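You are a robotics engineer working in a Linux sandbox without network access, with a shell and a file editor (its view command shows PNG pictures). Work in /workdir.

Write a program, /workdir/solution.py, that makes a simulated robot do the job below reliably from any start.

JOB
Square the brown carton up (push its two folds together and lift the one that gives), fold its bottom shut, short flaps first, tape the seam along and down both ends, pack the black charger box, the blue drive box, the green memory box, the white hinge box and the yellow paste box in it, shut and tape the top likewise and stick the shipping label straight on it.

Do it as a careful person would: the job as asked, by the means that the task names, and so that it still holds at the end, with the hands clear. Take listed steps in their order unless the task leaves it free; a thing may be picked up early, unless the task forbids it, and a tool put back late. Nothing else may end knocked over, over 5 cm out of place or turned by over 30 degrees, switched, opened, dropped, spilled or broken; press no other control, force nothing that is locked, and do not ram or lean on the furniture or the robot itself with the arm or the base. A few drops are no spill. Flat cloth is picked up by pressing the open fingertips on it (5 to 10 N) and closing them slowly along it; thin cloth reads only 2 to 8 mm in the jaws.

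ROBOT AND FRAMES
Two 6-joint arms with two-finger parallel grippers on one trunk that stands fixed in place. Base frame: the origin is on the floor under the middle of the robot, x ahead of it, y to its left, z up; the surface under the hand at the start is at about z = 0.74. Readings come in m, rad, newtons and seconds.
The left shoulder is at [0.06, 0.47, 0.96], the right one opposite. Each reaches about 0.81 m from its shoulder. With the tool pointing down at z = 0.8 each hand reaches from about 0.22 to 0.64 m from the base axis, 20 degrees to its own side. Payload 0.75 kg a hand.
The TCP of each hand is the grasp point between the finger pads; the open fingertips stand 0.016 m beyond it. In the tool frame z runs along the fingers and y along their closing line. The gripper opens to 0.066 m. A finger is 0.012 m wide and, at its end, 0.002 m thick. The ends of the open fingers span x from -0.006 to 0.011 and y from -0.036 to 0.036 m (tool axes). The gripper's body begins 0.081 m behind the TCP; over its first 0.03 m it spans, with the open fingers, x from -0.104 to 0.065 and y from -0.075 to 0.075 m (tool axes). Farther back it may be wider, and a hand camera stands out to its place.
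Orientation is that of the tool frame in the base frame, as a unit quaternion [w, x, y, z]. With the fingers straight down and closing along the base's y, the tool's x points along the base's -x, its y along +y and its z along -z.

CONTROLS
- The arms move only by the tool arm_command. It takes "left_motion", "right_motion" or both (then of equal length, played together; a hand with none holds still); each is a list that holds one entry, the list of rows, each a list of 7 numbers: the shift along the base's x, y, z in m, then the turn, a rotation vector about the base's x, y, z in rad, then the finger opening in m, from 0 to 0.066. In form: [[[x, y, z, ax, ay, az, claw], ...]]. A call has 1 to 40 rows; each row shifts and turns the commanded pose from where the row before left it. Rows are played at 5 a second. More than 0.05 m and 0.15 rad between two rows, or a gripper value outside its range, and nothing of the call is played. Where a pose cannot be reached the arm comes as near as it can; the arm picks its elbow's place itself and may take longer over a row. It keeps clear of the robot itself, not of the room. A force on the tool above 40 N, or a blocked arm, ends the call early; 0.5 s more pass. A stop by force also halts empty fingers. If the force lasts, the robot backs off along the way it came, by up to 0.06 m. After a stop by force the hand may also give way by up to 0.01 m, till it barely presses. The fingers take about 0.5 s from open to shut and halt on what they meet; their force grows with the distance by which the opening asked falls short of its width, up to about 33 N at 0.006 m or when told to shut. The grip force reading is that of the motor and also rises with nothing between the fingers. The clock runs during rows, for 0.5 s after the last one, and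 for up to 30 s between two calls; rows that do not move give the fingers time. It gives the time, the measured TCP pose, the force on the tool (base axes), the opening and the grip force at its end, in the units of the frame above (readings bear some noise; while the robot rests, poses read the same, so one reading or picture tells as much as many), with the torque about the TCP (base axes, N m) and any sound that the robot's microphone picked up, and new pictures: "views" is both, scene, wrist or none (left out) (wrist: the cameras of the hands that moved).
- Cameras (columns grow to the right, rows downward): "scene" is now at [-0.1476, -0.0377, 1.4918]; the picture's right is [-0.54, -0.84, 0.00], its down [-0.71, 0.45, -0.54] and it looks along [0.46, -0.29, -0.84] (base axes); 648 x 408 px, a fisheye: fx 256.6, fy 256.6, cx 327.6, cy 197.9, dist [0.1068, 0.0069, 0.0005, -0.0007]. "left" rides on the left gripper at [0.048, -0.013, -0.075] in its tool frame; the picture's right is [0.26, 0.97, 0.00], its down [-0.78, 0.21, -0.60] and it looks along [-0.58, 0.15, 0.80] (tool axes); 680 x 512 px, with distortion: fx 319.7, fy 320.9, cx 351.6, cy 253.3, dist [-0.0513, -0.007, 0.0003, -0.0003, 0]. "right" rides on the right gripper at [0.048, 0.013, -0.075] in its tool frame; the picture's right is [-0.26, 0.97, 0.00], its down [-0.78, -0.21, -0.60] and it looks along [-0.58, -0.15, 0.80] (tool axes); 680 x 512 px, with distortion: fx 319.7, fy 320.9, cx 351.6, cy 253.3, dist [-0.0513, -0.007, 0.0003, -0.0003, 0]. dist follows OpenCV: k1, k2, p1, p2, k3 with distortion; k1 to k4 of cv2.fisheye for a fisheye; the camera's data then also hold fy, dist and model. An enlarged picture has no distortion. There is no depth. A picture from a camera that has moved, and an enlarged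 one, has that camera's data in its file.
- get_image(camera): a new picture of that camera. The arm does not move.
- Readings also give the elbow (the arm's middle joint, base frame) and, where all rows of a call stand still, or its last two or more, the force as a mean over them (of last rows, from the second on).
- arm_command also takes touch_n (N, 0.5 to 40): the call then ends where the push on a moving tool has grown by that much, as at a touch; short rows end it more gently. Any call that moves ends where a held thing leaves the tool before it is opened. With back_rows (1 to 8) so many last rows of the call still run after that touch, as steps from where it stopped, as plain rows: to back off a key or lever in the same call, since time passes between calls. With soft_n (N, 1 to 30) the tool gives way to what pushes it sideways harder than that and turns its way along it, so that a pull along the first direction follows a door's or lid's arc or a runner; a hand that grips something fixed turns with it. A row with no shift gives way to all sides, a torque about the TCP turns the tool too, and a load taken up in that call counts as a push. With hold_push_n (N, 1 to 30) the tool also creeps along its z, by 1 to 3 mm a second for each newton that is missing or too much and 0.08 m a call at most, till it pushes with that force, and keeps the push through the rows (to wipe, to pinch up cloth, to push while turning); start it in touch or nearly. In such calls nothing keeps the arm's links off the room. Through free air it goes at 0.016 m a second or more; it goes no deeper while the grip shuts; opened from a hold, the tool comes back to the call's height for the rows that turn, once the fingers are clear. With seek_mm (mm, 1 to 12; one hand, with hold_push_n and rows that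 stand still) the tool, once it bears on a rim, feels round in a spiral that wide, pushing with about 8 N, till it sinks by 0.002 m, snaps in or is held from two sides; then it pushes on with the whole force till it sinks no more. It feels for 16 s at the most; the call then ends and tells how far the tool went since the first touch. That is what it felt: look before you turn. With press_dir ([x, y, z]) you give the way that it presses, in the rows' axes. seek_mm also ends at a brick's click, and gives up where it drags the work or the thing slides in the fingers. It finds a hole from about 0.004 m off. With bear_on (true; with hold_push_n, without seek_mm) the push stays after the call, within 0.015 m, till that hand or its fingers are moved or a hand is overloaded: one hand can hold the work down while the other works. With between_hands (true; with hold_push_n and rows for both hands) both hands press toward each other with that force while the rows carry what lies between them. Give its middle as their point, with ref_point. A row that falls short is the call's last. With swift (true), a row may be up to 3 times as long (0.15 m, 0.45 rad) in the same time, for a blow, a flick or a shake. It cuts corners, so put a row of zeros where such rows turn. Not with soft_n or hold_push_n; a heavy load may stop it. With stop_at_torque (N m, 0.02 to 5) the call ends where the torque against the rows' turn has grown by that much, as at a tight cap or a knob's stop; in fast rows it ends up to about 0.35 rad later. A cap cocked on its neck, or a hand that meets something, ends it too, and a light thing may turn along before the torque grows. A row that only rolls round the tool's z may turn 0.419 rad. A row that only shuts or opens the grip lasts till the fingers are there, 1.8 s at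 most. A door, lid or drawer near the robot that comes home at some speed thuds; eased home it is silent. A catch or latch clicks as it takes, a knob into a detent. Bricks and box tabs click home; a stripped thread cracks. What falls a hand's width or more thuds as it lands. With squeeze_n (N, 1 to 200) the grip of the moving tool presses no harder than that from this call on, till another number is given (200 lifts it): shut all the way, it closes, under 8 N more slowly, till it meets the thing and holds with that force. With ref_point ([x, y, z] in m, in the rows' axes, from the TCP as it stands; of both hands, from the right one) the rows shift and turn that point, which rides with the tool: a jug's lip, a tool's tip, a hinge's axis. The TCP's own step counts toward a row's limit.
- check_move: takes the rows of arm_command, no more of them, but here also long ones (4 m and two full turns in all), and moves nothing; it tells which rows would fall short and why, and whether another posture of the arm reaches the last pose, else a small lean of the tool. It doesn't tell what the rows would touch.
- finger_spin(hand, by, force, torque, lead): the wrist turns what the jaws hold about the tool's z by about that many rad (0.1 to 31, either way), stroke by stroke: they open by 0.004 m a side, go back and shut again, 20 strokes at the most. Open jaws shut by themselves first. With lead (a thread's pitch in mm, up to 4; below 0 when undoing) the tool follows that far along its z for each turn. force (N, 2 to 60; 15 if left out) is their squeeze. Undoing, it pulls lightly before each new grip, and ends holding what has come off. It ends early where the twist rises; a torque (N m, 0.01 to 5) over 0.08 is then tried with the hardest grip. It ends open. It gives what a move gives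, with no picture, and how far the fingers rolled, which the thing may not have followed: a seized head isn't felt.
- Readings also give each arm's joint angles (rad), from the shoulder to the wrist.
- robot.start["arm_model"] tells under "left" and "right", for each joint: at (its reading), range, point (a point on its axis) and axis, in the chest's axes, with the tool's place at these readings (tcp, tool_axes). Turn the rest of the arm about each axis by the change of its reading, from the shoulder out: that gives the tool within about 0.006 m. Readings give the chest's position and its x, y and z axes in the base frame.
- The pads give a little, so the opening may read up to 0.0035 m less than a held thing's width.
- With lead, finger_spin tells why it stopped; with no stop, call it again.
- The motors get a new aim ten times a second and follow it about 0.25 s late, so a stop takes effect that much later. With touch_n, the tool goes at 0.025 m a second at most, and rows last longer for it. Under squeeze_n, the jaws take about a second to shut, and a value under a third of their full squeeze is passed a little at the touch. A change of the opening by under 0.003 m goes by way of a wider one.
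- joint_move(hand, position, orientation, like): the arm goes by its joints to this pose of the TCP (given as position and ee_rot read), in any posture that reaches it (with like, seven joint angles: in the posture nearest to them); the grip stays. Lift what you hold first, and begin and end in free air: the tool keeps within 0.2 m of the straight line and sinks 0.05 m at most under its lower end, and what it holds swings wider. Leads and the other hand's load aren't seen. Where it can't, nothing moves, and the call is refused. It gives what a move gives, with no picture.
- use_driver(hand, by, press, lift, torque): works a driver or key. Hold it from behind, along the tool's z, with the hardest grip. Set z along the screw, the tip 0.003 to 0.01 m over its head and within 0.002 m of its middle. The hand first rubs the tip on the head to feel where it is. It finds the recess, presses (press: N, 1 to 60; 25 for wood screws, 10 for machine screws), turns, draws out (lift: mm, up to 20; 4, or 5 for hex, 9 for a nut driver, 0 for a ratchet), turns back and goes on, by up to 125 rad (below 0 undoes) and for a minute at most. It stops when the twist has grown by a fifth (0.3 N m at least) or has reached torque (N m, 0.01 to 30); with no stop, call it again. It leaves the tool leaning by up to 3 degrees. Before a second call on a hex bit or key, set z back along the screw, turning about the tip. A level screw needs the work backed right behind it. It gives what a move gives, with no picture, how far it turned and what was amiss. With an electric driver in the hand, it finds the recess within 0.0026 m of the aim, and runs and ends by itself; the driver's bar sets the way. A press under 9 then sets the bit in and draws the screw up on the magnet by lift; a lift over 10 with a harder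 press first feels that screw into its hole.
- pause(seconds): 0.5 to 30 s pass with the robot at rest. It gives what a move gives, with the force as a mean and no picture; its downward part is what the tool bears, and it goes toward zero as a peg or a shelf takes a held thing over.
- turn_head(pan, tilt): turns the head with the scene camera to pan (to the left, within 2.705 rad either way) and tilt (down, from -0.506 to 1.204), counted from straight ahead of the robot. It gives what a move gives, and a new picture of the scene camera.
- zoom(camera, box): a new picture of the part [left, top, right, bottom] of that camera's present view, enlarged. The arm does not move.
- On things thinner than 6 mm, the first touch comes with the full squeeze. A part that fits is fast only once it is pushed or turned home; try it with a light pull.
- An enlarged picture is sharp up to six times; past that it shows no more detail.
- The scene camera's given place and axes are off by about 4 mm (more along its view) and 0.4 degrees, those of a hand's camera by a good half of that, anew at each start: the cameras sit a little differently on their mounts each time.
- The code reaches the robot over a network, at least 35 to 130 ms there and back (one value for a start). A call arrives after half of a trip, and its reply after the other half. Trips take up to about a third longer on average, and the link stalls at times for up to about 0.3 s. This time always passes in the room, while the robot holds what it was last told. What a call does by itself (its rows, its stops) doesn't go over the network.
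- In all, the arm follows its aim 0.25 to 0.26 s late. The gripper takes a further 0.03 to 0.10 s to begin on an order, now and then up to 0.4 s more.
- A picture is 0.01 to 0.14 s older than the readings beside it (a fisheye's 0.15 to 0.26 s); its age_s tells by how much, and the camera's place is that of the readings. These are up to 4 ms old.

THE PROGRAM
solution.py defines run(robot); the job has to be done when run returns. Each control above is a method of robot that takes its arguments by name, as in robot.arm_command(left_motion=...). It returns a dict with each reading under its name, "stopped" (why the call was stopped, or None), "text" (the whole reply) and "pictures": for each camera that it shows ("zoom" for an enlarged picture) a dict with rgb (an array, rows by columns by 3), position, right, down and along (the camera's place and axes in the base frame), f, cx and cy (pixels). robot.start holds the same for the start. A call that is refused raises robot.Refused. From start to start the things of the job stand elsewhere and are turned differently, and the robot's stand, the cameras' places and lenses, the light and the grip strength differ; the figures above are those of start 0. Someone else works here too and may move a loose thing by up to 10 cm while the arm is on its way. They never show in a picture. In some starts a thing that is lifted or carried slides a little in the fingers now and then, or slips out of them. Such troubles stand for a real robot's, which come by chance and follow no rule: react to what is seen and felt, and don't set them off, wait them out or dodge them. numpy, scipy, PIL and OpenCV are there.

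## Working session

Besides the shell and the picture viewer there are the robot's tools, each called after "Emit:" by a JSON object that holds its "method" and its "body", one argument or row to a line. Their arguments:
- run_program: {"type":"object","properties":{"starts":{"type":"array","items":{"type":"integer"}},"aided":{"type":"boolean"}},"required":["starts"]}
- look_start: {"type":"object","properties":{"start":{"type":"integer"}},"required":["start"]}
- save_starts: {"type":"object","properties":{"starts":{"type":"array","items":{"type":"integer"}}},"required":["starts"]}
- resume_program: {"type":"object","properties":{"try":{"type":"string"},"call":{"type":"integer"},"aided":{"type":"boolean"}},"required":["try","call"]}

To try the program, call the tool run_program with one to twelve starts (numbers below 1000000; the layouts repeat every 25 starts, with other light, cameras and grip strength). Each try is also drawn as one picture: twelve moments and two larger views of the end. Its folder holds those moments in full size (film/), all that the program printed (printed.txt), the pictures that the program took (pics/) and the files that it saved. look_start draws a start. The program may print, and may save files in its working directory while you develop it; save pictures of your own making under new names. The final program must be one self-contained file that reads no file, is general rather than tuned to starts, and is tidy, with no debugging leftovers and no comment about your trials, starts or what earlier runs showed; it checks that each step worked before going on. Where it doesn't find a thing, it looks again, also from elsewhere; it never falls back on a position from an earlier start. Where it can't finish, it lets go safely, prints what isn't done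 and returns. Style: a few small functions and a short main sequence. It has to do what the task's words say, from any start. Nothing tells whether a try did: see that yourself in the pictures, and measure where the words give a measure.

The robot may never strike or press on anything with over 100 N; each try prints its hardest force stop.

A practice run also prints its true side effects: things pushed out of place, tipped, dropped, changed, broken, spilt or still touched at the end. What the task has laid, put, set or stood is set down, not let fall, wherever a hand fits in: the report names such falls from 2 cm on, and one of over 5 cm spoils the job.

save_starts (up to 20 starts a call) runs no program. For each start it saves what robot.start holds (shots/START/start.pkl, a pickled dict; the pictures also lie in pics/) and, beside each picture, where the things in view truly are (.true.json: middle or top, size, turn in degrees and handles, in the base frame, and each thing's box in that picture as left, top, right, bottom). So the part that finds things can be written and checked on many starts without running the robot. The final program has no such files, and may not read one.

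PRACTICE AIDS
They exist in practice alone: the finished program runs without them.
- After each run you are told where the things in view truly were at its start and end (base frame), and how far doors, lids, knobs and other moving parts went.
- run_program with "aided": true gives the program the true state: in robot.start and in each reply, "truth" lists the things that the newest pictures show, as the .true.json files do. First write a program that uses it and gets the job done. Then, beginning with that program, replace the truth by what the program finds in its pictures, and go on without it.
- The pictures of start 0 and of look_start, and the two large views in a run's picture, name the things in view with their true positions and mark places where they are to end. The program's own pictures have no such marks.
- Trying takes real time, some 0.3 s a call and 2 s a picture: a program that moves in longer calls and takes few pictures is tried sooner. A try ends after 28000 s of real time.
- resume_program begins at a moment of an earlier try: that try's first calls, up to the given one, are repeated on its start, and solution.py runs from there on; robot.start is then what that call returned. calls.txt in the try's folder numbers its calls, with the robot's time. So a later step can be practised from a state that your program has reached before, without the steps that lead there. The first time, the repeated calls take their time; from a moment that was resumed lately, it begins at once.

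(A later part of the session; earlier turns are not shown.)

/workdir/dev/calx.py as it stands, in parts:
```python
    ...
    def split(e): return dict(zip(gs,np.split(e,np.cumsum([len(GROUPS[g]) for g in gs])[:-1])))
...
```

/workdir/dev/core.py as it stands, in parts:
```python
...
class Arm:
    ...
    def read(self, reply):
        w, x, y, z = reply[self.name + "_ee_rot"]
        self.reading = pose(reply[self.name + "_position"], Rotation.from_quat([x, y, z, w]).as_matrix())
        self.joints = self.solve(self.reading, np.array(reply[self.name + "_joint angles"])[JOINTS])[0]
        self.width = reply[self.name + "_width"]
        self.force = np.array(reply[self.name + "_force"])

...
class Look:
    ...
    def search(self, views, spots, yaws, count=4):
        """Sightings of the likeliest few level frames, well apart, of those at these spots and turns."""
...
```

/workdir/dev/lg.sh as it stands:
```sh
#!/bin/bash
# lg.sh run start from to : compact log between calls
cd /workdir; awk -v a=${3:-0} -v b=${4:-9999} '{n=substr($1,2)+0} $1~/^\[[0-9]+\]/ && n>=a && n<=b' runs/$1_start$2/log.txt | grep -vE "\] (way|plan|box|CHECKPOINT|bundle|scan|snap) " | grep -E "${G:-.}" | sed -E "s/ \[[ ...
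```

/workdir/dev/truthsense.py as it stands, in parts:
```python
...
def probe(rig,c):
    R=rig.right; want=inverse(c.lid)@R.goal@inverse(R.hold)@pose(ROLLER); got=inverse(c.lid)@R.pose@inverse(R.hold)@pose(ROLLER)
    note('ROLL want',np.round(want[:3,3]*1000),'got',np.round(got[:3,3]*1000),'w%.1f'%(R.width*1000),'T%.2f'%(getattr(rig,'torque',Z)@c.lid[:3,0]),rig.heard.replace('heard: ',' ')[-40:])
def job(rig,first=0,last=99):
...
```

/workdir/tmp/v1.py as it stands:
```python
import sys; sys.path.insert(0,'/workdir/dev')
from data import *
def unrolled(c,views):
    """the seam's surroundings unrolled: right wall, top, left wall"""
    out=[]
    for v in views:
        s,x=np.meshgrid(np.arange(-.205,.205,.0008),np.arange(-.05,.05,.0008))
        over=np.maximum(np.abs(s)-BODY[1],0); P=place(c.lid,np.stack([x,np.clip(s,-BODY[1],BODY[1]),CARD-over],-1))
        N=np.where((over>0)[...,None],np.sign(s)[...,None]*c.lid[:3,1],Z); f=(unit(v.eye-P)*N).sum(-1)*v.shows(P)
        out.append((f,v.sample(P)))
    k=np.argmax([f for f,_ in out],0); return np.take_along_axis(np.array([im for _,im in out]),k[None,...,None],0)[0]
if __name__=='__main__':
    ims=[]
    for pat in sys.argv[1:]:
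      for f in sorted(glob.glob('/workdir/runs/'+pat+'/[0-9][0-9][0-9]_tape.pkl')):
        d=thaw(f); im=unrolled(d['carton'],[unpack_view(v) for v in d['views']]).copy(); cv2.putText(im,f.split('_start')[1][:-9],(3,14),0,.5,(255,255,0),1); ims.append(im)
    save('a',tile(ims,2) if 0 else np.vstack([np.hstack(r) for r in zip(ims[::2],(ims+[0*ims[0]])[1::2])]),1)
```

```bash
cd /workdir; for s in 47 33 39 36 37 48 46 45 44 49 30 32; do echo "== $s"; G='TROUBLE|laid|label' W=150 dev/lg.sh 071 $s | grep -v 'SEE\|STEP'; done; python3 tmp/f2.py 071
```

```text
== 47
[62] TROUBLE the carton does not stand square
[176] laid [True, True, True, True]
[338] TROUBLE the white hinge box cannot be got hold of
[340] TROUBLE the white hinge box cannot be got hold of
[342] TROUBLE the white hinge box cannot be got hold of
[344] TROUBLE the white hinge box cannot be got hold of
== 33
[62] TROUBLE the carton does not stand square
[183] laid [True, False, False, True]
[381] TROUBLE the green memory box cannot be got hold of
[453] TROUBLE the green memory box cannot be got hold of
[525] TROUBLE the green memory box cannot be got hold of
[705] TROUBLE the carton is no longer where it was
[751] laid [True, False, True, False]
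[770] label .0
[780] TROUBLE the left arm cannot get at its work
[783] TROUBLE the left arm cannot get at its work
[786] TROUBLE the left arm cannot get at its work
[789] TROUBLE the left arm cannot get at its work
== 39
[167] laid [False, True, True, False]
[480] laid [True, True, True, False]
[500] label .0
[511] label in hand .29715008
[524] label .7867
[536] label .7867
== 36
[62] TROUBLE the carton does not stand square
[91] TROUBLE the carton does not stand square
[246] TROUBLE a move was cut short (out of reach)
[260] TROUBLE a move was cut short (out of reach)
[311] laid [True, False, False, True]
[437] TROUBLE the green memory box is not to be seen
[461] TROUBLE the green memory box is not to be seen
[481] TROUBLE the green memory box is not to be seen
[501] TROUBLE the green memory box is not to be seen
== 37
[173] laid [True, True, True, False]
[257] TROUBLE a move was cut short (stopped in row 5 (right hand): the held thing left the tool; the commanded pose is now the measured one)
[489] laid [True, True, True, False]
[508] label .0
[520] label in hand .4473684
[533] label .7878
[545] label .7877
== 48
[166] laid [True, False, True, True]
[276] TROUBLE a move was cut short (stopped in row 18 (left hand): the force on the tool passed its limit at 44 N (the readings are from after the sto
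[284] TROUBLE a move was cut short (stopped in row 18 (left hand): the force on the tool passed its limit at 40 N (the readings are from after the sto
[292] TROUBLE a move was cut short (stopped in row 17 (left hand): the force on the tool passed its limit at 40 N (the readings are from after the sto
[300] TROUBLE a move was cut short (stopped in row 21 (left hand): the force on the tool passed its limit at 40 N (the readings are from after the sto
== 46
[179] TROUBLE a move was cut short (out of reach)
[241] TROUBLE a move was cut short (out of reach)
[289] laid [True, False, False, True]
[391] TROUBLE the green memory box is no longer where it was
[397] TROUBLE the green memory box cannot be got hold of
[399] TROUBLE the green memory box cannot be got hold of
[401] TROUBLE the green memory box cannot be got hold of
== 45
[155] laid [True, True, True, False]
[452] laid [True, True, True, False]
[472] label .0
[489] label in hand .22222222
[502] label .7876
[514] label .7876
== 44
[62] TROUBLE the carton does not stand square
[186] laid [True, True, False, False]
[402] TROUBLE the yellow paste box is not between the fingers
[412] TROUBLE the yellow paste box is not between the fingers
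[423] TROUBLE the yellow paste box is not between the fingers
[434] TROUBLE the yellow paste box is not between the fingers
== 49
[70] TROUBLE the arms have no room to work
[207] laid [False, False, False, True]
[506] laid [True, True, True, False]
[525] label .0
[537] label in hand .4106228
[550] label .7867
[562] label .7868
== 30
[197] laid [True, True, True, False]
[490] laid [True, True, True, False]
[511] label .0
[523] label in hand .36363637
[536] label .7882
[548] label .7882
== 32
[157] laid [True, False, False, False]
[226] TROUBLE the blue drive box is no longer where it was
[477] laid [True, True, True, True]
[497] label .0
[510] label in hand .36363637
[523] label .7869
[535] label .7867
30 51 blu L R0.55 out-204 side-61 e4 F8 lag4 turn 0.1
30 265 blu L R0.35 out112 side-48 e3 F13 lag0 turn 0.6
30 298 gre L R0.67 out-7 side-125 e6 F5 lag-6 turn 1.0
30 338 bla L R0.45 out21 side-193 e4 F10 lag6 turn 9.7
30 366 whi R R0.59 out-6 side63 e5 F8 lag-7 turn 0.7
32 239 blu L R0.49 out85 side-129 e4 F7 lag4 turn 0.7
32 272 gre L R0.68 out-55 side-249 e5 F5 lag-8 turn 0.7
32 307 bla L R0.41 out61 side-107 e4 F12 lag3 turn 89.3
32 334 whi R R0.67 out-106 side25 e8 F3 lag-3 turn 1.4
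32 361 yel R R0.62 out-27 side14 e5 F6 lag-0 turn 0.1
33 210 blu L R0.49 out7 side-27 e5 F12 lag-5 turn 0.4
33 317 gre R R0.67 out15 side-24 e8 F8 lag32 turn 3.9
33 326 gre R R0.68 out8 side-59 e9 F9 lag58 turn 0.7
33 335 gre R R0.68 out9 side-60 e9 F9 lag58 turn 1.2
33 344 gre R R0.68 out9 side-60 e8 F9 lag58 turn 1.1
33 353 gre R R0.68 out7 side-59 e9 F6 lag58 turn 0.8
33 362 gre R R0.68 out8 side-58 e8 F7 lag58 turn 0.7
33 371 gre R R0.68 out6 side-58 e22 F20 lag58 turn 1.1
33 380 gre R R0.67 out2 side-59 e24 F15 lag57 turn 0.3
33 389 gre R R0.67 out2 side-59 e25 F14 lag58 turn 0.2
33 398 gre R R0.68 out8 side-57 e9 F9 lag58 turn 0.7
33 407 gre R R0.67 out2 side-59 e25 F14 lag57 turn 0.2
33 416 gre R R0.68 out8 side-57 e10 F7 lag56 turn 0.8
33 425 gre R R0.67 out-7 side-69 e28 F17 lag67 turn 0.4
33 434 gre R R0.67 out-8 side-69 e27 F16 lag67 turn 0.7
33 443 gre R R0.67 out-8 side-70 e27 F16 lag66 turn 0.4
33 452 gre R R0.67 out-8 side-67 e26 F15 lag67 turn 0.7
33 461 gre R R0.67 out-8 side-70 e26 F17 lag66 turn 0.4
33 470 gre R R0.67 out-8 side-71 e26 F17 lag67 turn 1.0
33 479 gre R R0.67 out-8 side-70 e26 F16 lag67 turn 0.7
33 488 gre R R0.67 out-6 side-69 e26 F17 lag66 turn 0.5
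33 497 gre R R0.67 out-8 side-70 e26 F17 lag67 turn 1.2
33 506 gre R R0.67 out-5 side-66 e15 F8 lag10 turn 25.9
33 515 gre R R0.67 out39 side-45 e6 F6 lag3 turn 0.2
33 524 gre R R0.71 out-145 side-159 e7 F5 lag-17 turn 1.2
33 576 bla L R0.48 out1 side-23 e5 F12 lag3 turn 0.2
36 71 bla L R0.39 out-42 side-14 e4 F14 lag4 turn 4.7
36 111 gre L R0.67 out16 side10 e6 F6 lag-2 turn 0.2
36 418 gre L R0.71 out-152 side-199 e8 F4 lag226 turn 69.7
37 71 bla L R0.41 out-31 side16 e5 F14 lag6 turn 2.6
37 293 gre R R0.68 out-96 side25 e6 F3 lag-5 turn 0.1
37 328 bla L R0.38 out94 side-96 e5 F19 lag3 turn 6.1
37 354 whi L R0.62 out-86 side-192 e4 F7 lag1 turn 5.2
37 364 whi L R0.56 out13 side-11 e5 F10 lag-2 turn 0.4
39 240 blu L R0.38 out33 side-107 e3 F12 lag0 turn 0.5
39 273 gre L R0.64 out-106 side93 e4 F6 lag-7 turn 1.0
39 325 bla L R0.29 out160 side-62 e3 F15 lag12 turn 15.5
39 351 whi L R0.65 out-47 side-141 e5 F5 lag-9 turn 0.4
44 262 blu L R0.41 out77 side-239 e4 F12 lag-4 turn 0.1
44 295 gre L R0.66 out-67 side-228 e5 F6 lag-10 turn 0.4
44 333 bla L R0.36 out116 side-100 e4 F18 lag2 turn 3.6
44 359 whi R R0.69 out-112 side12 e7 F5 lag-3 turn 0.0
44 385 yel R R0.61 out-22 side10 e4 F5 lag25 turn 0.0
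44 394 yel R R0.61 out-24 side8 e4 F6 lag0 turn 0.2
45 228 blu L R0.49 out72 side-68 e4 F9 lag0 turn 0.1
45 261 gre L R0.69 out-27 side-186 e5 F2 lag-8 turn 0.6
45 299 bla L R0.38 out32 side-84 e4 F12 lag3 turn 0.3
45 325 whi R R0.68 out-89 side-15 e7 F6 lag-4 turn 0.5
46 362 blu L R0.46 out140 side-193 e4 F9 lag-2 turn 0.5
47 251 blu L R0.46 out68 side-206 e4 F10 lag-1 turn 0.6
47 284 gre R R0.67 out-102 side2 e5 F3 lag-1 turn 0.5
47 318 bla L R0.41 out69 side-73 e5 F14 lag13 turn 16.0
48 238 blu L R0.46 out5 side-54 e5 F11 lag-4 turn 0.9
48 271 gre L R0.64 out18 side100 e4 F7 lag-14 turn 2.0
49 51 whi R R0.56 out19 side-7 e5 F8 lag0 turn 0.7
49 60 yel R R0.53 out26 side-87 e4 F7 lag-9 turn 0.6
49 279 blu L R0.48 out71 side-63 e5 F11 lag0 turn 0.2
49 312 gre R R0.67 out-75 side-17 e6 F5 lag-4 turn 0.0
49 351 bla L R0.42 out16 side42 e0 F2 lag41 turn 0.3
49 361 bla L R0.49 out11 side43 e3 F10 lag3 turn 8.9
```

```bash
cd /workdir; python3 tmp/v1.py '071*'; python3 -c "
from PIL import Image; print(Image.open('/workdir/tmp/a.png').size)"
```

```text
(1026, 1250)
```

View /workdir/tmp/a.png

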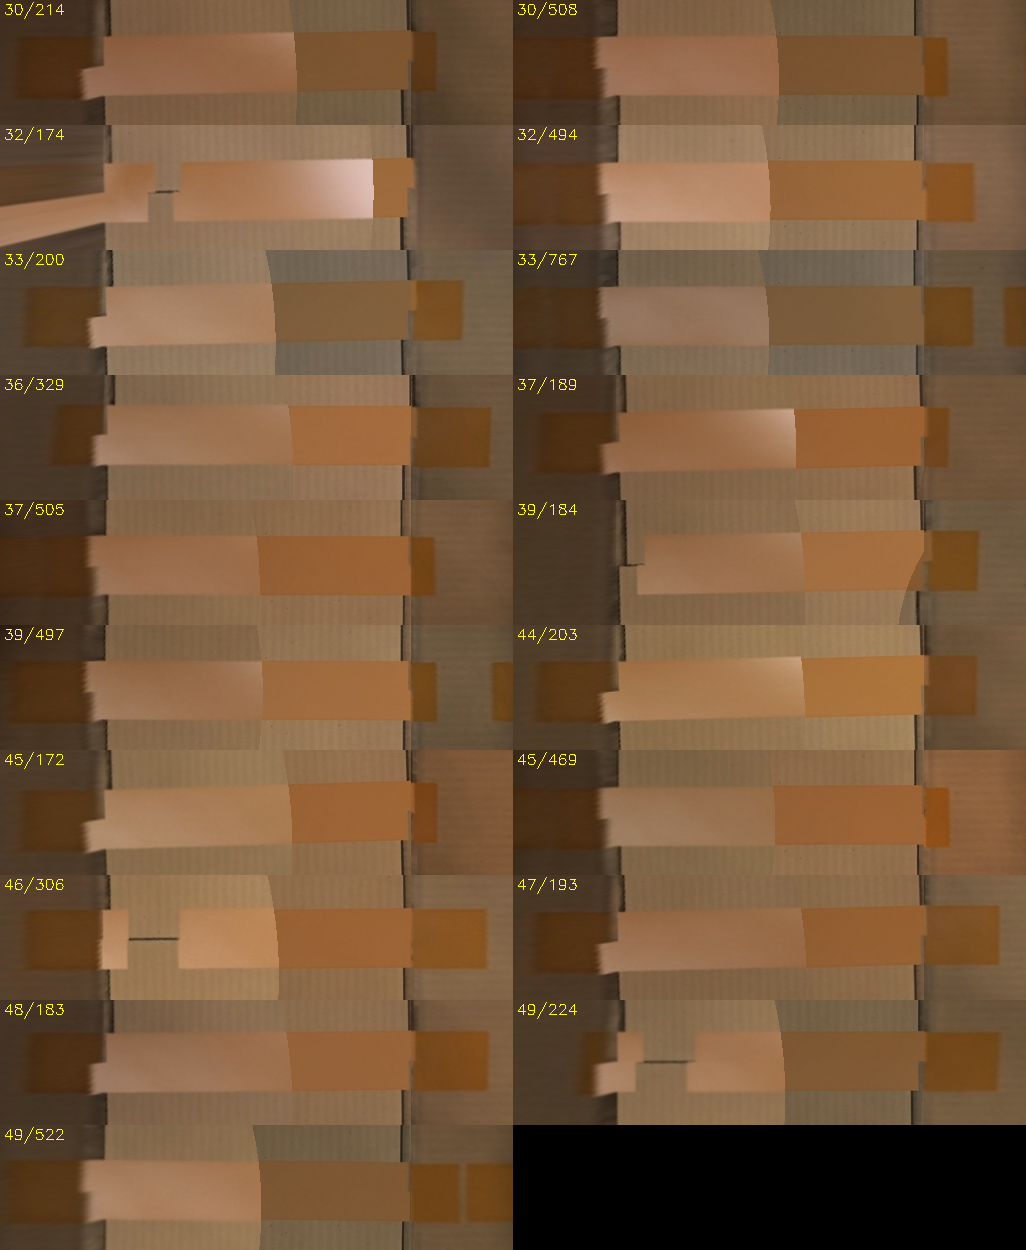

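```bash
cd /workdir; show(){ echo "=== $1 $2"; G='ROLL|SEE (held|carton)|laid' W=135 dev/lg.sh 071 $1 $2 $3 | sed 's/ROLL want//; s/ lean.*//; s/SEE //' ; }; show 30 165 200; show 45 120 156; show 47 140 177
```

```text
=== 30 165
[168] carton lh .09 .41 moved -2 1 0 .0 err -1 3 0 .2
[171] carton lh .13 .50 moved -0 -4 0 1.2 err -1 1 0 1.0
[173] held h .13 .37 moved 3 -8 -5 3.4 err 0 -1 -2 1.7
[174]  [3. -134. -33.] got [1. -133. -36.] w19.5 T-.33 
[175]  [3. -130. -28.] got [2. -131. -33.] w19.8 T-1.05 rip
[176]  [3. -129. 26.] got [6. -113. 30.] w19.9 T-.17 rip
[177] held h .14 .37 moved -7 -3 -2 3.0 err -5 4 3 2.6
[178]  [3. -102. 27.] got [2. -96. 25.] w19.9 T-.00 
[179]  [3. -107. 15.] got [2. -105. 14.] w19.5 T.28 rip
[180]  [3. -55. 20.] got [2. -54. 16.] w19.5 T-.07 rip
[185] carton lh .13 .44 moved 1 -1 0 .2 err 0 -1 0 .8
[186] held h .13 .38 moved -1 2 3 1.1 err -2 1 -0 3.4
[187]  [3. -40. 20.] got [2. -40. 18.] w19.5 T.05 
[188]  [3. -43. 15.] got [4. -42. 15.] w19.5 T.29 rip
[190]  [3. 142. -8.] got [2. 144. -10.] w19.4 T.35 rip, rip, rip, rip, rip rip, rip
[192] held h .20 .49 moved -2 7 -13 6.6 err 3 -4 3 1.3
[193]  [3. 132. -9.] got [4. 134. -12.] w19.6 T.68 rip
[194]  [3. 128. -3.] got [4. 123. -6.] w20.6 T.85 
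[195]  [3. 140. -40.] got [3. 135. -41.] w20.3 T.21 
[197]  [3. 182. 61.] got [4. 182. 59.] w19.0 T.25 snap
[197] laid [True, True, True, False]
=== 45 120
[123] carton lh .10 .43 moved 2 0 0 .5 err 1 0 0 .2
[126] carton lh .13 .49 moved -3 -2 0 .9 err -3 -1 0 1.1
[128] held h .14 .38 moved 6 -8 -8 4.2 err 8 -5 -9 3.5
[129]  [3. -134. -33.] got [. -138. -38.] w19.2 T-.40 
[130]  [3. -130. -28.] got [2. -133. -33.] w19.8 T-1.14 rip
[131]  [3. -129. 26.] got [7. -112. 30.] w19.7 T-.19 rip
[132] held h .14 .38 moved -2 -10 -7 3.8 err 3 -3 -4 1.6
[133]  [3. -102. 27.] got [3. -97. 25.] w19.7 T-.02 
[134]  [3. -107. 15.] got [2. -106. 12.] w19.5 T.21 rip
[135]  [3. -55. 20.] got [3. -54. 16.] w19.4 T-.07 rip
[140] carton lh .14 .47 moved 1 -1 0 .3 err -1 -2 0 .8
[141] held h .10 .34 moved -14 12 9 5.7 err -4 0 3 4.2
[142]  [3. -40. 20.] got [1. -39. 19.] w19.4 T.08 
[143]  [3. -43. 15.] got [5. -41. 18.] w19.4 T.28 
[144]  [3. -43. 15.] got [5. -41. 18.] w18.7 T.36 
[145]  [3. -44. 15.] got [5. -41. 17.] w18.7 T.36 
[146]  [3. -45. 15.] got [2. -41. 15.] w18.7 T.32 rip
[148]  [3. 142. -8.] got [2. 142. -11.] w19.1 T.48 rip, rip, rip, rip rip, rip
[150] held h .19 .47 moved -5 2 -10 6.9 err 1 -5 4 1.8
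[151]  [3. 132. -9.] got [3. 134. -11.] w19.1 T.61 
[152]  [3. 128. -3.] got [3. 126. -5.] w20.1 T.97 rip
[153]  [3. 140. -40.] got [3. 135. -40.] w19.3 T.22 
[155]  [3. 182. 61.] got [3. 181. 61.] w18.7 T.26 snap
[155] laid [True, True, True, False]
=== 47 140
[140] carton h .07 .39 moved 1 -1 0 .2 err 0 4 0 .1
[144] carton lh .09 .42 moved -3 2 0 .3 err -2 6 0 .2
[147] carton lh .12 .48 moved -2 -2 0 .0 err -3 7 0 .2
[149] held h .16 .40 moved 10 -8 -7 4.3 err 11 -3 -10 3.7
[150]  [3. -134. -33.] got [-. -142. -38.] w19.1 T-.53 
[151]  [3. -130. -28.] got [1. -139. -34.] w19.7 T-1.37 rip
[152]  [3. -129. 25.] got [7. -114. 30.] w19.6 T-.20 rip, rip
[153] held h .12 .35 moved -14 -4 3 4.9 err -3 7 3 2.6
[154]  [3. -102. 27.] got [3. -97. 25.] w19.5 T.02 
[155]  [3. -107. 15.] got [3. -106. 13.] w19.3 T.28 
[156]  [3. -108. 15.] got [3. -106. 13.] w19.3 T.29 
[157]  [3. -109. 14.] got [3. -106. 12.] w19.3 T.43 
[158]  [3. -110. 14.] got [3. -107. 10.] w19.1 T.44 rip
[159]  [3. -55. 20.] got [3. -57. 16.] w18.8 T-.05 rip, rip
[164] carton lh .14 .45 moved 3 -6 0 .6 err -1 1 0 .4
[165] held h .11 .35 moved -7 8 4 4.0 err 3 1 -4 2.2
[166]  [3. -40. 20.] got [3. -41. 18.] w18.8 T.10 
[167]  [3. -43. 15.] got [. -41. 12.] w18.8 T.21 rip
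[169]  [3. 142. -8.] got [2. 142. -11.] w18.9 T.38 rip, rip, rip rip, rip
[171] held h .22 .53 moved -1 -2 2 2.8 err 3 -0 2 1.0
[172]  [3. 132. -9.] got [3. 130. -10.] w18.9 T.33 
[173]  [3. 128. -3.] got [3. 128. -8.] w19.0 T1.18 rip
[174]  [3. 140. -40.] got [6. 135. -41.] w19.0 T.25 rip
[176]  [3. 182. 61.] got [3. 181. 59.] w19.2 T.27 snap
[176] laid [True, True, True, True]
```

```bash
cd /workdir; show(){ echo "=== $1 $2"; G='ROLL|SEE (held)|laid|TROUBLE' W=135 dev/lg.sh 071 $1 $2 $3 | sed 's/ROLL want//; s/ lean.*//; s/SEE //; s/\[3. /[/' ; }; show 32 120 158; show 46 250 290; show 49 165 208; show 39 135 150
```

```text
=== 32 120
[129] held h .15 .39 moved 6 -6 -8 3.5 err 8 -6 -11 4.0
[130]  [-134. -33.] got [1. -139. -36.] w19.1 T-.41 
[131]  [-129. -28.] got [3. -135. -33.] w19.7 T-1.11 rip
[132]  [-129. 26.] got [5. -113. 30.] w19.7 T-.15 rip, rip
[133] held h .13 .37 moved -3 -11 -7 4.2 err 2 -2 -6 1.8
[134]  [-102. 27.] got [4. -96. 28.] w19.5 T-.02 
[135]  [-107. 15.] got [3. -105. 10.] w19.4 T.20 rip
[136]  [-55. 20.] got [4. -56. 16.] w19.1 T-.07 
[142] held h .10 .34 moved -12 11 7 5.1 err -4 2 1 3.0
[143]  [-40. 20.] got [3. -40. 18.] w19.1 T.03 
[144]  [-43. 15.] got [4. -40. 16.] w19.0 T.26 snap, rip
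[146]  [142. -8.] got [4. 142. -11.] w19.0 T.38 rip, rip, rip, rip, rip rip, rip
[148] held h .23 .54 moved -4 6 -11 7.1 err -0 -3 1 .6
[149]  [132. -9.] got [6. 133. -11.] w19.0 T.64 
[150]  [128. -3.] got [6. 120. -5.] w19.0 T.90 
[151]  [127. -1.] got [4. 112. -3.] w19.0 T.85 
[152]  [125. 1.] got [5. 109. -1.] w19.0 T.98 
[153]  [124. 3.] got [9. 93. 7.] w19.0 T.46 
[154]  [122. 6.] got [9. 87. 12.] w19.0 T.34 
[155]  [140. -40.] got [6. 136. -41.] w18.7 T.22 
[157]  [182. 61.] got [4. 184. 60.] w18.7 T.28 snap
[157] laid [True, False, False, False]
=== 46 250
[258] held h .14 .37 moved -6 7 12 4.2 err -7 7 7 4.4
[259]  [-134. -33.] got [4. -128. -35.] w19.6 T-.12 
[260]  [-130. -28.] got [4. -120. -29.] w19.3 T-.56 
[261]  [-128. -27.] got [5. -117. -26.] w19.3 T-.67 
[262]  [-127. -25.] got [5. -115. -25.] w19.9 T-.94 rip
[263]  [-127. 28.] got [6. -105. 36.] w19.9 T-.10 rip
[264] held h .12 .36 moved -9 -10 -4 5.4 err -15 11 16 7.8
[265]  [-102. 27.] got [3. -97. 27.] w19.9 T.03 
[266]  [-107. 15.] got [-1. -112. 7.] w19.4 T-.21 
[267]  [-108. 15.] got [-2. -112. 6.] w19.4 T-.20 
[268]  [-109. 14.] got [-2. -112. 4.] w19.4 T-.21 
[269]  [-110. 14.] got [-6. -112. 1.] w19.4 T-.24 
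[270]  [-112. 13.] got [-6. -112. .] w19.4 T-.23 
[271]  [-55. 20.] got [-4. -97. 7.] w21.2 T-1.77 rip
[277] held h .11 .35 moved 16 -17 -6 6.5 err 1 2 -1 2.9
[278]  [-40. 20.] got [4. -39. 22.] w19.3 T.01 
[279]  [-43. 15.] got [2. -40. 15.] w19.3 T.18 
[280]  [-43. 15.] got [2. -40. 15.] w19.2 T.17 snap, rip
[282]  [142. -8.] got [4. 142. -11.] w19.0 T.40 rip, rip, rip, rip, rip rip, rip
[284] held h .22 .51 moved -7 3 -11 6.8 err 5 -4 3 1.1
[285]  [132. -9.] got [4. 130. -9.] w19.0 T.35 
[286]  [128. -3.] got [4. 126. -7.] w18.9 T1.09 rip
[287]  [140. -40.] got [4. 135. -43.] w18.9 T.24 rip
[289]  [182. 61.] got [3. 182. 60.] w18.7 T.24 snap
[289] laid [True, False, False, True]
=== 49 165
[175] held h .15 .40 moved 9 -4 -10 3.9 err 12 -7 -12 4.7
[176]  [-134. -33.] got [-1. -140. -37.] w19.6 T-.49 
[177]  [-129. -28.] got [1. -133. -32.] w19.7 T-1.07 
[178]  [-128. -26.] got [1. -132. -31.] w19.7 T-1.33 
[179]  [-126. -24.] got [2. -131. -30.] w19.7 T-1.49 
[180]  [-125. -22.] got [2. -116. -25.] w19.8 T-1.22 
[181]  [-123. -20.] got [2. -107. -21.] w19.8 T-1.16 
[182]  [-123. 33.] got [9. -94. 44.] w19.4 T-.17 
[183] held h .16 .41 moved -5 -12 -7 3.9 err 3 -2 -7 2.2
[184]  [-102. 27.] got [3. -97. 27.] w19.3 T-.03 
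[185]  [-107. 15.] got [-1. -107. 5.] w19.3 T.05 
[186]  [-108. 15.] got [-2. -108. 4.] w19.3 T.00 
[187]  [-109. 14.] got [-2. -109. 2.] w19.3 T.05 
[188]  [-110. 14.] got [-4. -110. 1.] w19.3 T-.06 
[189]  [-112. 13.] got [-7. -111. -2.] w19.3 T-.03 
[190]  [-55. 20.] got [3. -68. 15.] w19.4 T-.06 rip
[196] held h .14 .40 moved -10 8 6 4.0 err -5 3 3 2.3
[197]  [-40. 20.] got [4. -39. 23.] w19.4 T.20 snap, rip
[198]  [-43. 15.] got [6. -40. 21.] w18.8 T.39 rip
[200]  [142. -8.] got [1. 142. -11.] w19.2 T.42 rip, rip, rip, rip rip, rip
[202] held h .23 .52 moved -5 1 -8 4.9 err 1 -3 2 .5
[203]  [132. -9.] got [2. 131. -10.] w19.2 T.35 
[204]  [128. -3.] got [2. 126. -7.] w19.0 T1.21 rip
[205]  [140. -40.] got [2. 133. -42.] w19.1 T.28 rip
[207]  [182. 61.] got [2. 180. 59.] w19.0 T.32 snap
[207] laid [False, False, False, True]
=== 39 135
[135] held h .14 .38 moved 7 -2 -4 2.9 err 11 -4 -10 3.8
[136]  [-134. -33.] got [1. -135. -37.] w19.5 T-.29 
[137]  [-130. -28.] got [2. -128. -31.] w20.2 T-.99 
[138]  [-128. -26.] got [2. -126. -30.] w20.9 T-1.17 
[139]  [-127. -25.] got [2. -124. -28.] w21.0 T-1.29 
[140]  [-125. -23.] got [2. -121. -25.] w22.2 T-1.35 
[141]  [-123. -20.] got [2. -111. -21.] w24.6 T-1.42 
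[142]  [-124. 32.] got [7. -93. 46.] w19.0 T-.12 
[143] held h .16 .41 moved -5 -10 -10 4.0 err 6 -1 -7 2.0
[144]  [-102. 27.] got [2. -97. 26.] w19.0 T-.04 
[145]  [-107. 15.] got [1. -104. 11.] w19.0 T.33 
[146]  [-108. 15.] got [1. -105. 11.] w19.0 T.33 rip
[147]  [-55. 20.] got [3. -54. 15.] w18.9 T-.04 rip
```

```bash
cd /workdir; cat > tmp/f3.py <<'EOF'
import re,glob,sys,numpy as np
# per strip: left hold, first wall, second wall, carton moves
for d in sorted(glob.glob('/workdir/runs/%s_start*'%sys.argv[1])):
    L=open(d+'/log.txt').read().split('\n')
    for end in [k for k,l in enumerate(L) if '] laid' in l]:
        held=[k for k in range(end) if 'SEE held' in L[k]][-4:]
        car=[k for k in range(len(L)) if 'SEE carton' in L[k]]
        def left(k):
            for l in L[k::-1]:
                m=re.search(r' L p\[[^\]]*\] e\[([^\]]*)\] r\S+ F\[([^\]]*)\]',l)
                if m: return 'e%s F%s'%(','.join(m.group(1).split()),','.join(m.group(2).split()))
        mv=lambda k:re.search(r'moved (\S+ \S+) \S+ (\S+)',L[k]).expand(r'\1 \2')
        c1=max(k for k in car if k<held[2]); c2=min(k for k in car if k>end)
        errs=[re.search(r'err (\S+ \S+ \S+)',L[k]) for k in held]
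        print(d.split('t')[-1],L[end].split()[0],'|',left(held[0]),'|',mv(c1),'|',left(held[3]),'|',mv(c2),'|',' / '.join(e.group(1) if e else '?' for e in errs))
EOF
python3 tmp/f3.py 071
```

```text
30 [197] | e-1,1,3 F-2,3,18 | 1 -1 0.2 | e0,0,-3 F0,-1,18 | 15 0 6.1 | 0 -1 -2 / -5 4 3 / -2 1 -0 / 3 -4 3
30 [490] | e-2,0,1 F-4,4,19 | 0 -1 0.2 | e0,1,-4 F2,-2,17 | -0 -1 0.7 | 10 -5 -11 / 4 -2 -5 / -2 2 3 / 2 -1 1
32 [157] | e-2,1,2 F-3,4,19 | -0 -3 0.7 | e0,1,-4 F-2,2,19 | 55 5 22.8 | 8 -6 -11 / 2 -2 -6 / -4 2 1 / -0 -3 1
32 [477] | e-2,0,0 F-3,5,18 | -1 -0 0.3 | e-1,1,-6 F0,-2,16 | -0 -0 0.2 | 5 -3 -8 / -9 6 7 / -1 0 -3 / 1 -2 0
33 [183] | e-3,-1,3 F-4,7,19 | 2 -1 0.8 | e0,0,-3 F2,-3,20 | 1 -0 0.1 | 8 -5 -8 / -6 5 7 / 4 -0 -2 / 5 -1 -0
33 [751] | e-1,1,1 F-3,10,18 | 0 -1 0.2 | e-2,1,-5 F3,-4,19 | -1 -0 0.1 | 7 -2 -5 / -10 11 16 / 5 -2 -3 / 3 -4 2
36 [311] | e-4,-1,2 F-3,3,19 | 1 2 1.1 | e2,-1,4 F3,-3,23 | 1 -0 0.0 | 6 -2 -3 / -5 5 6 / 1 -1 -1 / 4 -3 1
37 [173] | e-4,-1,3 F-3,3,19 | 2 -2 0.3 | e-1,1,-3 F1,0,20 | -2 2 0.1 | -11 7 6 / -6 4 4 / 3 0 -2 / 3 -2 -0
37 [489] | e-2,0,1 F-3,7,18 | -0 -1 0.7 | e1,2,-4 F3,-4,19 | -0 -0 0.1 | 8 -4 -10 / -9 4 6 / 3 -1 -4 / 4 -2 1
39 [167] | e-2,0,2 F-2,7,18 | 0 -1 0.1 | e0,1,-4 F0,0,18 | 16 -0 5.7 | 11 -4 -10 / 6 -1 -7 / -3 2 4 / 1 -2 4
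39 [480] | e-2,0,0 F-4,6,17 | 0 0 0.1 | e-1,2,-6 F0,2,20 | -0 -0 0.1 | 11 -1 -9 / -4 4 3 / -3 2 3 / 3 -1 1
44 [186] | e-1,0,2 F-2,4,19 | 4 -1 1.2 | e-1,0,-3 F0,0,19 | 10 -1 3.5 | 10 -4 -10 / 4 -1 -4 / -4 5 3 / 3 -2 3
45 [155] | e-3,-1,2 F-4,5,18 | 1 -1 0.3 | e0,0,3 F-2,2,21 | -2 -0 0.9 | 8 -5 -9 / 3 -3 -4 / -4 0 3 / 1 -5 4
45 [452] | e-2,0,1 F-4,8,17 | -1 -1 0.3 | e-1,2,-5 F-4,2,18 | -0 -0 0.1 | 8 -4 -8 / -8 4 7 / 1 -2 -3 / 2 -2 0
46 [289] | e-3,0,2 F-3,4,19 | -17 35 0.0 | e-1,0,-3 F2,-2,19 | -1 -1 0.4 | -7 7 7 / -15 11 16 / 1 2 -1 / 5 -4 3
47 [176] | e-1,-1,3 F-4,8,17 | 3 -6 0.6 | e-1,-1,4 F-2,2,22 | -0 1 1.0 | 11 -3 -10 / -3 7 3 / 3 1 -4 / 3 -0 2
48 [166] | e-1,1,3 F-5,10,17 | 0 2 0.8 | e-1,0,4 F0,0,22 | 1 -2 0.4 | -0 -0 -3 / -12 8 12 / 3 -2 -1 / 5 -2 1
49 [207] | e-2,-3,3 F-1,0,18 | -24 44 1.6 | e4,1,4 F2,-1,22 | -1 -1 0.0 | 12 -7 -12 / 3 -2 -7 / -5 3 3 / 1 -3 2
49 [506] | e-4,-1,2 F-3,4,19 | 1 -0 0.1 | e-2,2,-5 F-2,1,18 | -1 0 0.8 | -1 0 1 / 1 2 1 / -1 -1 1 / 2 -3 3
```

```bash
cd /workdir; ls runs | tr '\n' ' ' | cut -c1-1500; echo; for r in 020 040 041 043 048 049 060 061 062 063 064 065; do echo $r $(ls runs/${r}_start*/ | grep -E 'png$' | tr '\n' ' ' | cut -c1-250) '|' $(ls runs/${r}_start*/pics | grep png | tr '\n' ' ' | cut -c1-200); done
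```

```text
003_start0 004_start0 005_start18 005_start43 006_start0 006_start18 007_start19 008_start19 009_start19 010_start19 011_start19 012_start19 013_start19 014_start19 015_start19 016_start19 017_start19 018_start19 019_start19 020_start19 021_start19 022_start19 023_start19 024_start19 025_start19 026_start1 026_start19 027_start19 028_start19 029_start19 030_start1 030_start19 031_start19 032_start19 033_start19 034_start19 035_start19 036_start19 037_start19 038_start19 039_start19 040_start19 041_start19 042_start19 043_start19 044_start19 045_start19 046_start19 047_start19 048_start19 049_start19 050_start19 051_start19 052_start19 053_start19 054_start19 055_start19 056_start19 057_start19 058_start19 059_start19 060_start19 061_start19 062_start19 063_start19 064_start19 065_start19 066_start19 067_start0 067_start1 067_start10 067_start11 067_start2 067_start3 067_start4 067_start5 067_start6 067_start7 067_start8 067_start9 068_start12 068_start13 068_start14 068_start15 068_start16 068_start17 068_start18 068_start20 068_start21 068_start22 068_start23 068_start24 069_start12 069_start18 069_start19 069_start2 069_start20 069_start21 069_start3 069_start6 070_start10 070_start12 070_start14 070_start18 070_start19 070_start2 070_start20 070_start21 070_start24 070_start3 070_start5 070_start6 071_start30 071_start32 071_start33 071_start36 071_start37 071_start39 071_start44 071_start45 071_start46 071_start47 071_start48 071_start49 

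020 film.png s054_up.png s057_touch.png s059_drag.png s061_raise.png | 063_zoom.png 068_zoom.png 072_zoom.png 075_zoom.png 077_zoom.png
040 film.png s131_a.png s133_b.png s135_c.png | 167_zoom.png 171_zoom.png 174_zoom.png 176_zoom.png
041 film.png s131_a.png s133_b.png s135_b.png s137_b.png s139_b.png s141_b.png s143_c.png s145_c.png s147_c.png | 168_zoom.png 172_zoom.png 174_zoom.png 176_zoom.png 178_zoom.png 180_zoom.png 182_zoom.png 184_zoom.png 187_zoom.png 189_zoom.png
043 film.png s131_b.png s133_b.png s135_b.png s137_b.png s139_b.png | 168_zoom.png 172_zoom.png 174_zoom.png 176_zoom.png 178_zoom.png 180_zoom.png
048 film.png s082_carton1.png s083_hold.png s088_3.png s092_5.png s096_7.png s098_8.png s102_10.png s104_11.png | 100_zoom.png 110_zoom.png 111_zoom.png 114_zoom.png 116_zoom.png 119_zoom.png 121_zoom.png 123_zoom.png 125_zoom.png 127_zoom.png 129_zoom.png 131_zoom.png 134_zoom.png
049 film.png s095_2.png s101_5.png s105_7.png s109_9.png s111_10.png s115_12.png | 112_zoom.png 116_zoom.png 122_zoom.png 124_zoom.png 127_zoom.png 129_zoom.png 131_zoom.png 133_zoom.png 135_zoom.png 137_zoom.png 139_zoom.png 141_zoom.png 144_zoom.png 146_zoom.png 148_zoom.png
060 film.png s259_carton3.png s260_hold.png s272_span.png s280_end.png s291_span.png s299_end.png s310_span.png s329_span.png s348_span.png s367_span.png | 305_zoom.png 315_zoom.png 316_zoom.png 323_zoom.png 328_zoom.png 336_zoom.png 342_zoom.png 347_zoom.png 356_zoom.png 362_zoom.png 367_zoom.png 375_zoom.png 381_zoom.png 386_zoom.png 394_zoom.png 401_z
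061 film.png s284_w.png s304_gap.png s323_gap.png | 318_zoom.png 322_zoom.png 324_zoom.png 326_zoom.png 328_zoom.png 330_zoom.png 332_zoom.png 334_zoom.png 336_zoom.png 338_zoom.png 340_zoom.png 342_zoom.png 363_zoom.png 382_zoom.png 387_zoom.png 394_z
062 film.png s281_wall2.png s283_wall2.png s287_wall2.png s300_carton3.png s302_rightwall.png | 319_zoom.png 322_zoom.png 324_zoom.png 326_zoom.png 328_zoom.png 334_zoom.png 337_zoom.png 339_zoom.png 341_zoom.png 343_zoom.png 345_zoom.png 347_zoom.png 349_zoom.png 351_zoom.png 361_zoom.png 363_r
063 film.png s320_p.png s325_p.png | 319_zoom.png 324_zoom.png 329_zoom.png 334_zoom.png 339_zoom.png 344_zoom.png 350_zoom.png 355_zoom.png 360_zoom.png 365_zoom.png 370_zoom.png 375_zoom.png 380_zoom.png 386_zoom.png
064 film.png s259_carton3.png s260_hold.png s267_carton3.png s268_hold.png s272_hold.png s285_carton3.png s287_rightwall.png s289_board.png | 306_zoom.png 316_zoom.png 317_zoom.png 320_zoom.png 324_zoom.png 325_zoom.png 328_zoom.png 329_zoom.png 332_zoom.png 334_zoom.png 344_zoom.png 346_right.png 348_zoom.png
065 film.png s261_hold.png s268_carton3.png s269_hold.png s273_hold.png s284_hold.png s295_hold.png s316_carton3.png | 319_zoom.png 320_zoom.png 323_zoom.png 327_zoom.png 328_zoom.png 331_zoom.png 332_zoom.png 335_zoom.png 337_zoom.png 339_zoom.png 341_zoom.png 343_zoom.png 344_zoom.png 346_zoom.png 348_zoom.png 350_z
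```

```bash
cd /workdir; ls runs/019_start19/pics runs/019_start19 runs/039_start19/pics runs/047_start19/pics| tr '\n' ' ' | cut -c1-900; echo; ls runs/071_start49 | grep -E '^(1[6-9]|20)[0-9]_see' | tr '\n' ' '; cat dev/sv.py; cat dev/data.py
```

```text
runs/019_start19: 048_grip.pkl 050_lift.pkl calls.txt ck_50.pkl film film.png log.txt pics printed.txt raw.pkl s048_grip.png s050_lift.png solution.py  runs/019_start19/pics: 060_zoom.json 060_zoom.png 062_zoom.json 062_zoom.png  runs/039_start19/pics: 154_zoom.json 154_zoom.png 161_zoom.json 161_zoom.png 165_zoom.json 165_zoom.png  runs/047_start19/pics: 099_zoom.json 099_zoom.png 109_zoom.json 109_zoom.png 110_zoom.json 110_zoom.png 120_zoom.json 120_zoom.png 122_zoom.json 122_zoom.png 132_zoom.json 132_zoom.png 

160_see23_tape.pkl 162_see24_tape.pkl 166_see25_carton.pkl 170_see26_carton.pkl 173_see27_carton.pkl 175_see28_held.pkl 183_see29_held.pkl 195_see30_carton.pkl 196_see31_held.pkl 202_see32_held.pkl #!/usr/bin/env python3
"""sv.py out cols scale pattern... : overlays of saved sightings (magenta = found, cyan = truth)"""
import sys; sys.path.insert(0,'/workdir/dev')
from data import *
def look_of(d):
    n=d['name']; return d['thing'].look if n=='carton' else Gun.look if 'gun' in n else new_feeder().look if 'feeder' in n else new_box(n).look
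if __name__=='__main__':
    ims=[]
    for pat in sys.argv[4:]:
        for f in sorted(glob.glob('/workdir/runs/'+pat)):
            d=thaw(f)
            if 'views' not in d: ims.append(unpack_view(d).rgb); continue
            for v in map(unpack_view,d['views']):
                im=v.rgb.copy(); im[np.isnan(v.tones[...,0])]//=2
                if d['true'] is not None: show(v,look_of(d),d['true'],(0,255,255),im)
                ims.append(show(v,look_of(d),d['s'].frame,im=im)); cv2.putText(im,f.split('_start')[1][:-4],(3,22),0,.7,(255,255,0),2)
    save(sys.argv[1],tile(ims,int(sys.argv[2])),float(sys.argv[3]))
"""dataset access: from data import *"""
import sys; sys.path.insert(0,'/workdir/dev')
from dv import *
STARTS=[i for i in range(25) if i!=19]
def dataset(i):
    d=glob.glob(f'/workdir/runs/06[78]_start{i}')[0]
    rig=thaw(d+'/ck_47.pkl'); cal=thaw(glob.glob(d+'/*_calibration.pkl')[0]); sur=thaw(d+'/047_survey.pkl')
    rig.left.errors,rig.right.errors,rig.head_errors=np.split(pickle.load(open('/workdir/dev/newerr.pkl','rb'))[i],[22,44])
    for v in cal+sur:
        if v.arm:
            v.arm=rig.left if v.arm.side>0 else rig.right; v.pose=v.arm.camera_pose(v,v.arm.errors)
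        else: v.pose=v.told@pose(rig.head_errors[:3],turn(rig.head_errors[3:]))
    T={**layout_truth(i),**json.load(open(d+'/truth.json'))}
    return rig,cal,sur,T
def virtual(views,pts,size=648):
    """a synthetic scene zoom from tiles that share one eye"""
    eye=views[0].eye; r=unit(np.array(pts)-eye); al=unit(r.mean(0)); right=unit(np.cross(al,Z)); down=np.cross(al,right)
    q=np.c_[r@right,r@down]/(r@al)[:,None]; f=size/2/np.abs(q).max()
    v=View(dict(rgb=np.zeros((size,size,3),np.uint8),f=f,cx=size/2-.5,cy=size/2-.5,right=right,down=down,along=al,position=eye))
    P=eye+v.rays(np.stack(np.meshgrid(np.arange(size),np.arange(size)),-1).astype(float))
    for t in views[::-1]:
        m=t.shows(P); s=t.focal[0]/f; im=cv2.GaussianBlur(t.rgb,(0,0),0.4*s) if s>1.3 else t.rgb
        v.rgb[m]=t.sample(P,im)[m]
    v.balance=views[0].balance; v.arm=None
    return v
def balance(views):
    P=lattice([.25,-.5,TABLE],[.65,.25,TABLE],(20,30,1))
    for v in views: v.balance=0; v.blind=[]; v.__dict__.pop('tones',None)
    t=np.vstack([v.tones_at(v.pixels(P)[None])[0] for v in views]); t=t[tinted(t,(3.5,.08,.15),(5.5,.35,.5))>.5]; b=np.median(t,0)
    for v in views: v.balance=b; del v.tones
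    return b
def show(v,look,frame,col=(255,0,255),im=None):
    im=v.rgb.copy() if im is None else im; eye=place(inverse(frame),v.eye)
    seen=~np.any([s.hides(eye,look.edges[:,0]) for s in look.solids],0)
    for u in v.pixels(place(frame,look.edges[seen,0])):
        if np.abs(u).max()<5000: cv2.circle(im,tuple(int(x) for x in np.round(u*16)),14,col,-1,cv2.LINE_AA,4)
    return im
BLIND=np.vstack([FINGER*[1.15,1.15,1],lattice([-.03,-.004,-.062],[.03,.03,-.062],(2,2,1))])
def prepared(i):
    rig,cal,sur,T=dataset(i); b=balance(sur)
    for v in cal:
        if not v.arm: v.balance=b; v.blind=[]
    for a in rig.arms:
        vs=[v for v in cal if v.arm is a]; balance(vs)
        for v in vs:
            tool=v.pose@inverse(v.seat); v.blind=[place(tool,(BLIND+OPEN/2*Y)*[1,s,1]) for s in (1,-1)]
    return rig,cal,sur,T

def fake(i):
    """a rig whose head zooms are made from the dataset's tiles"""
    rig,cal,sur,T=prepared(i); rig.heard=""; rig.balance=collections.defaultdict(float,head=sur[0].balance); rig.head_errors=np.zeros(6)
    def call(control,**k):
        v=virtual(sur,rig._pts); P=v.pose
        return {'pictures':{'zoom':dict(rgb=v.rgb,f=v.focal[0],cx=v.centre[0],cy=v.centre[1],position=P[:3,3],right=P[:3,0],down=P[:3,1],along=P[:3,2])}}
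    def survey(pts): rig._pts=pts; return Rig.survey(rig,pts)
    rig.call=call; rig.survey=survey
    return rig,cal,T
def true_frames(T):
    F={k:level(*T[k]['centre'],T[k]['yaw']*DEG) for k in BOXES}
    t=T['brown carton']; F['carton']=level(*t['centre'][:2],TABLE,(t['yaw']+90)*DEG)
    t=T['red tape gun']; F['tape gun']=level(*t['centre'][:2],TABLE,t['yaw']*DEG)
    t=T['shipping label']; F['label feeder']=level(*t['centre'],(t['yaw']+90)*DEG)@pose(-LABEL_SEAT)
    return F
```

```bash
cd /workdir; python3 dev/sv.py a 3 0.62 '071_start49/173_see*' '071_start49/175_see*' '071_start49/195_see*' '071_start49/196_see*'
```

```text
(no output)
```

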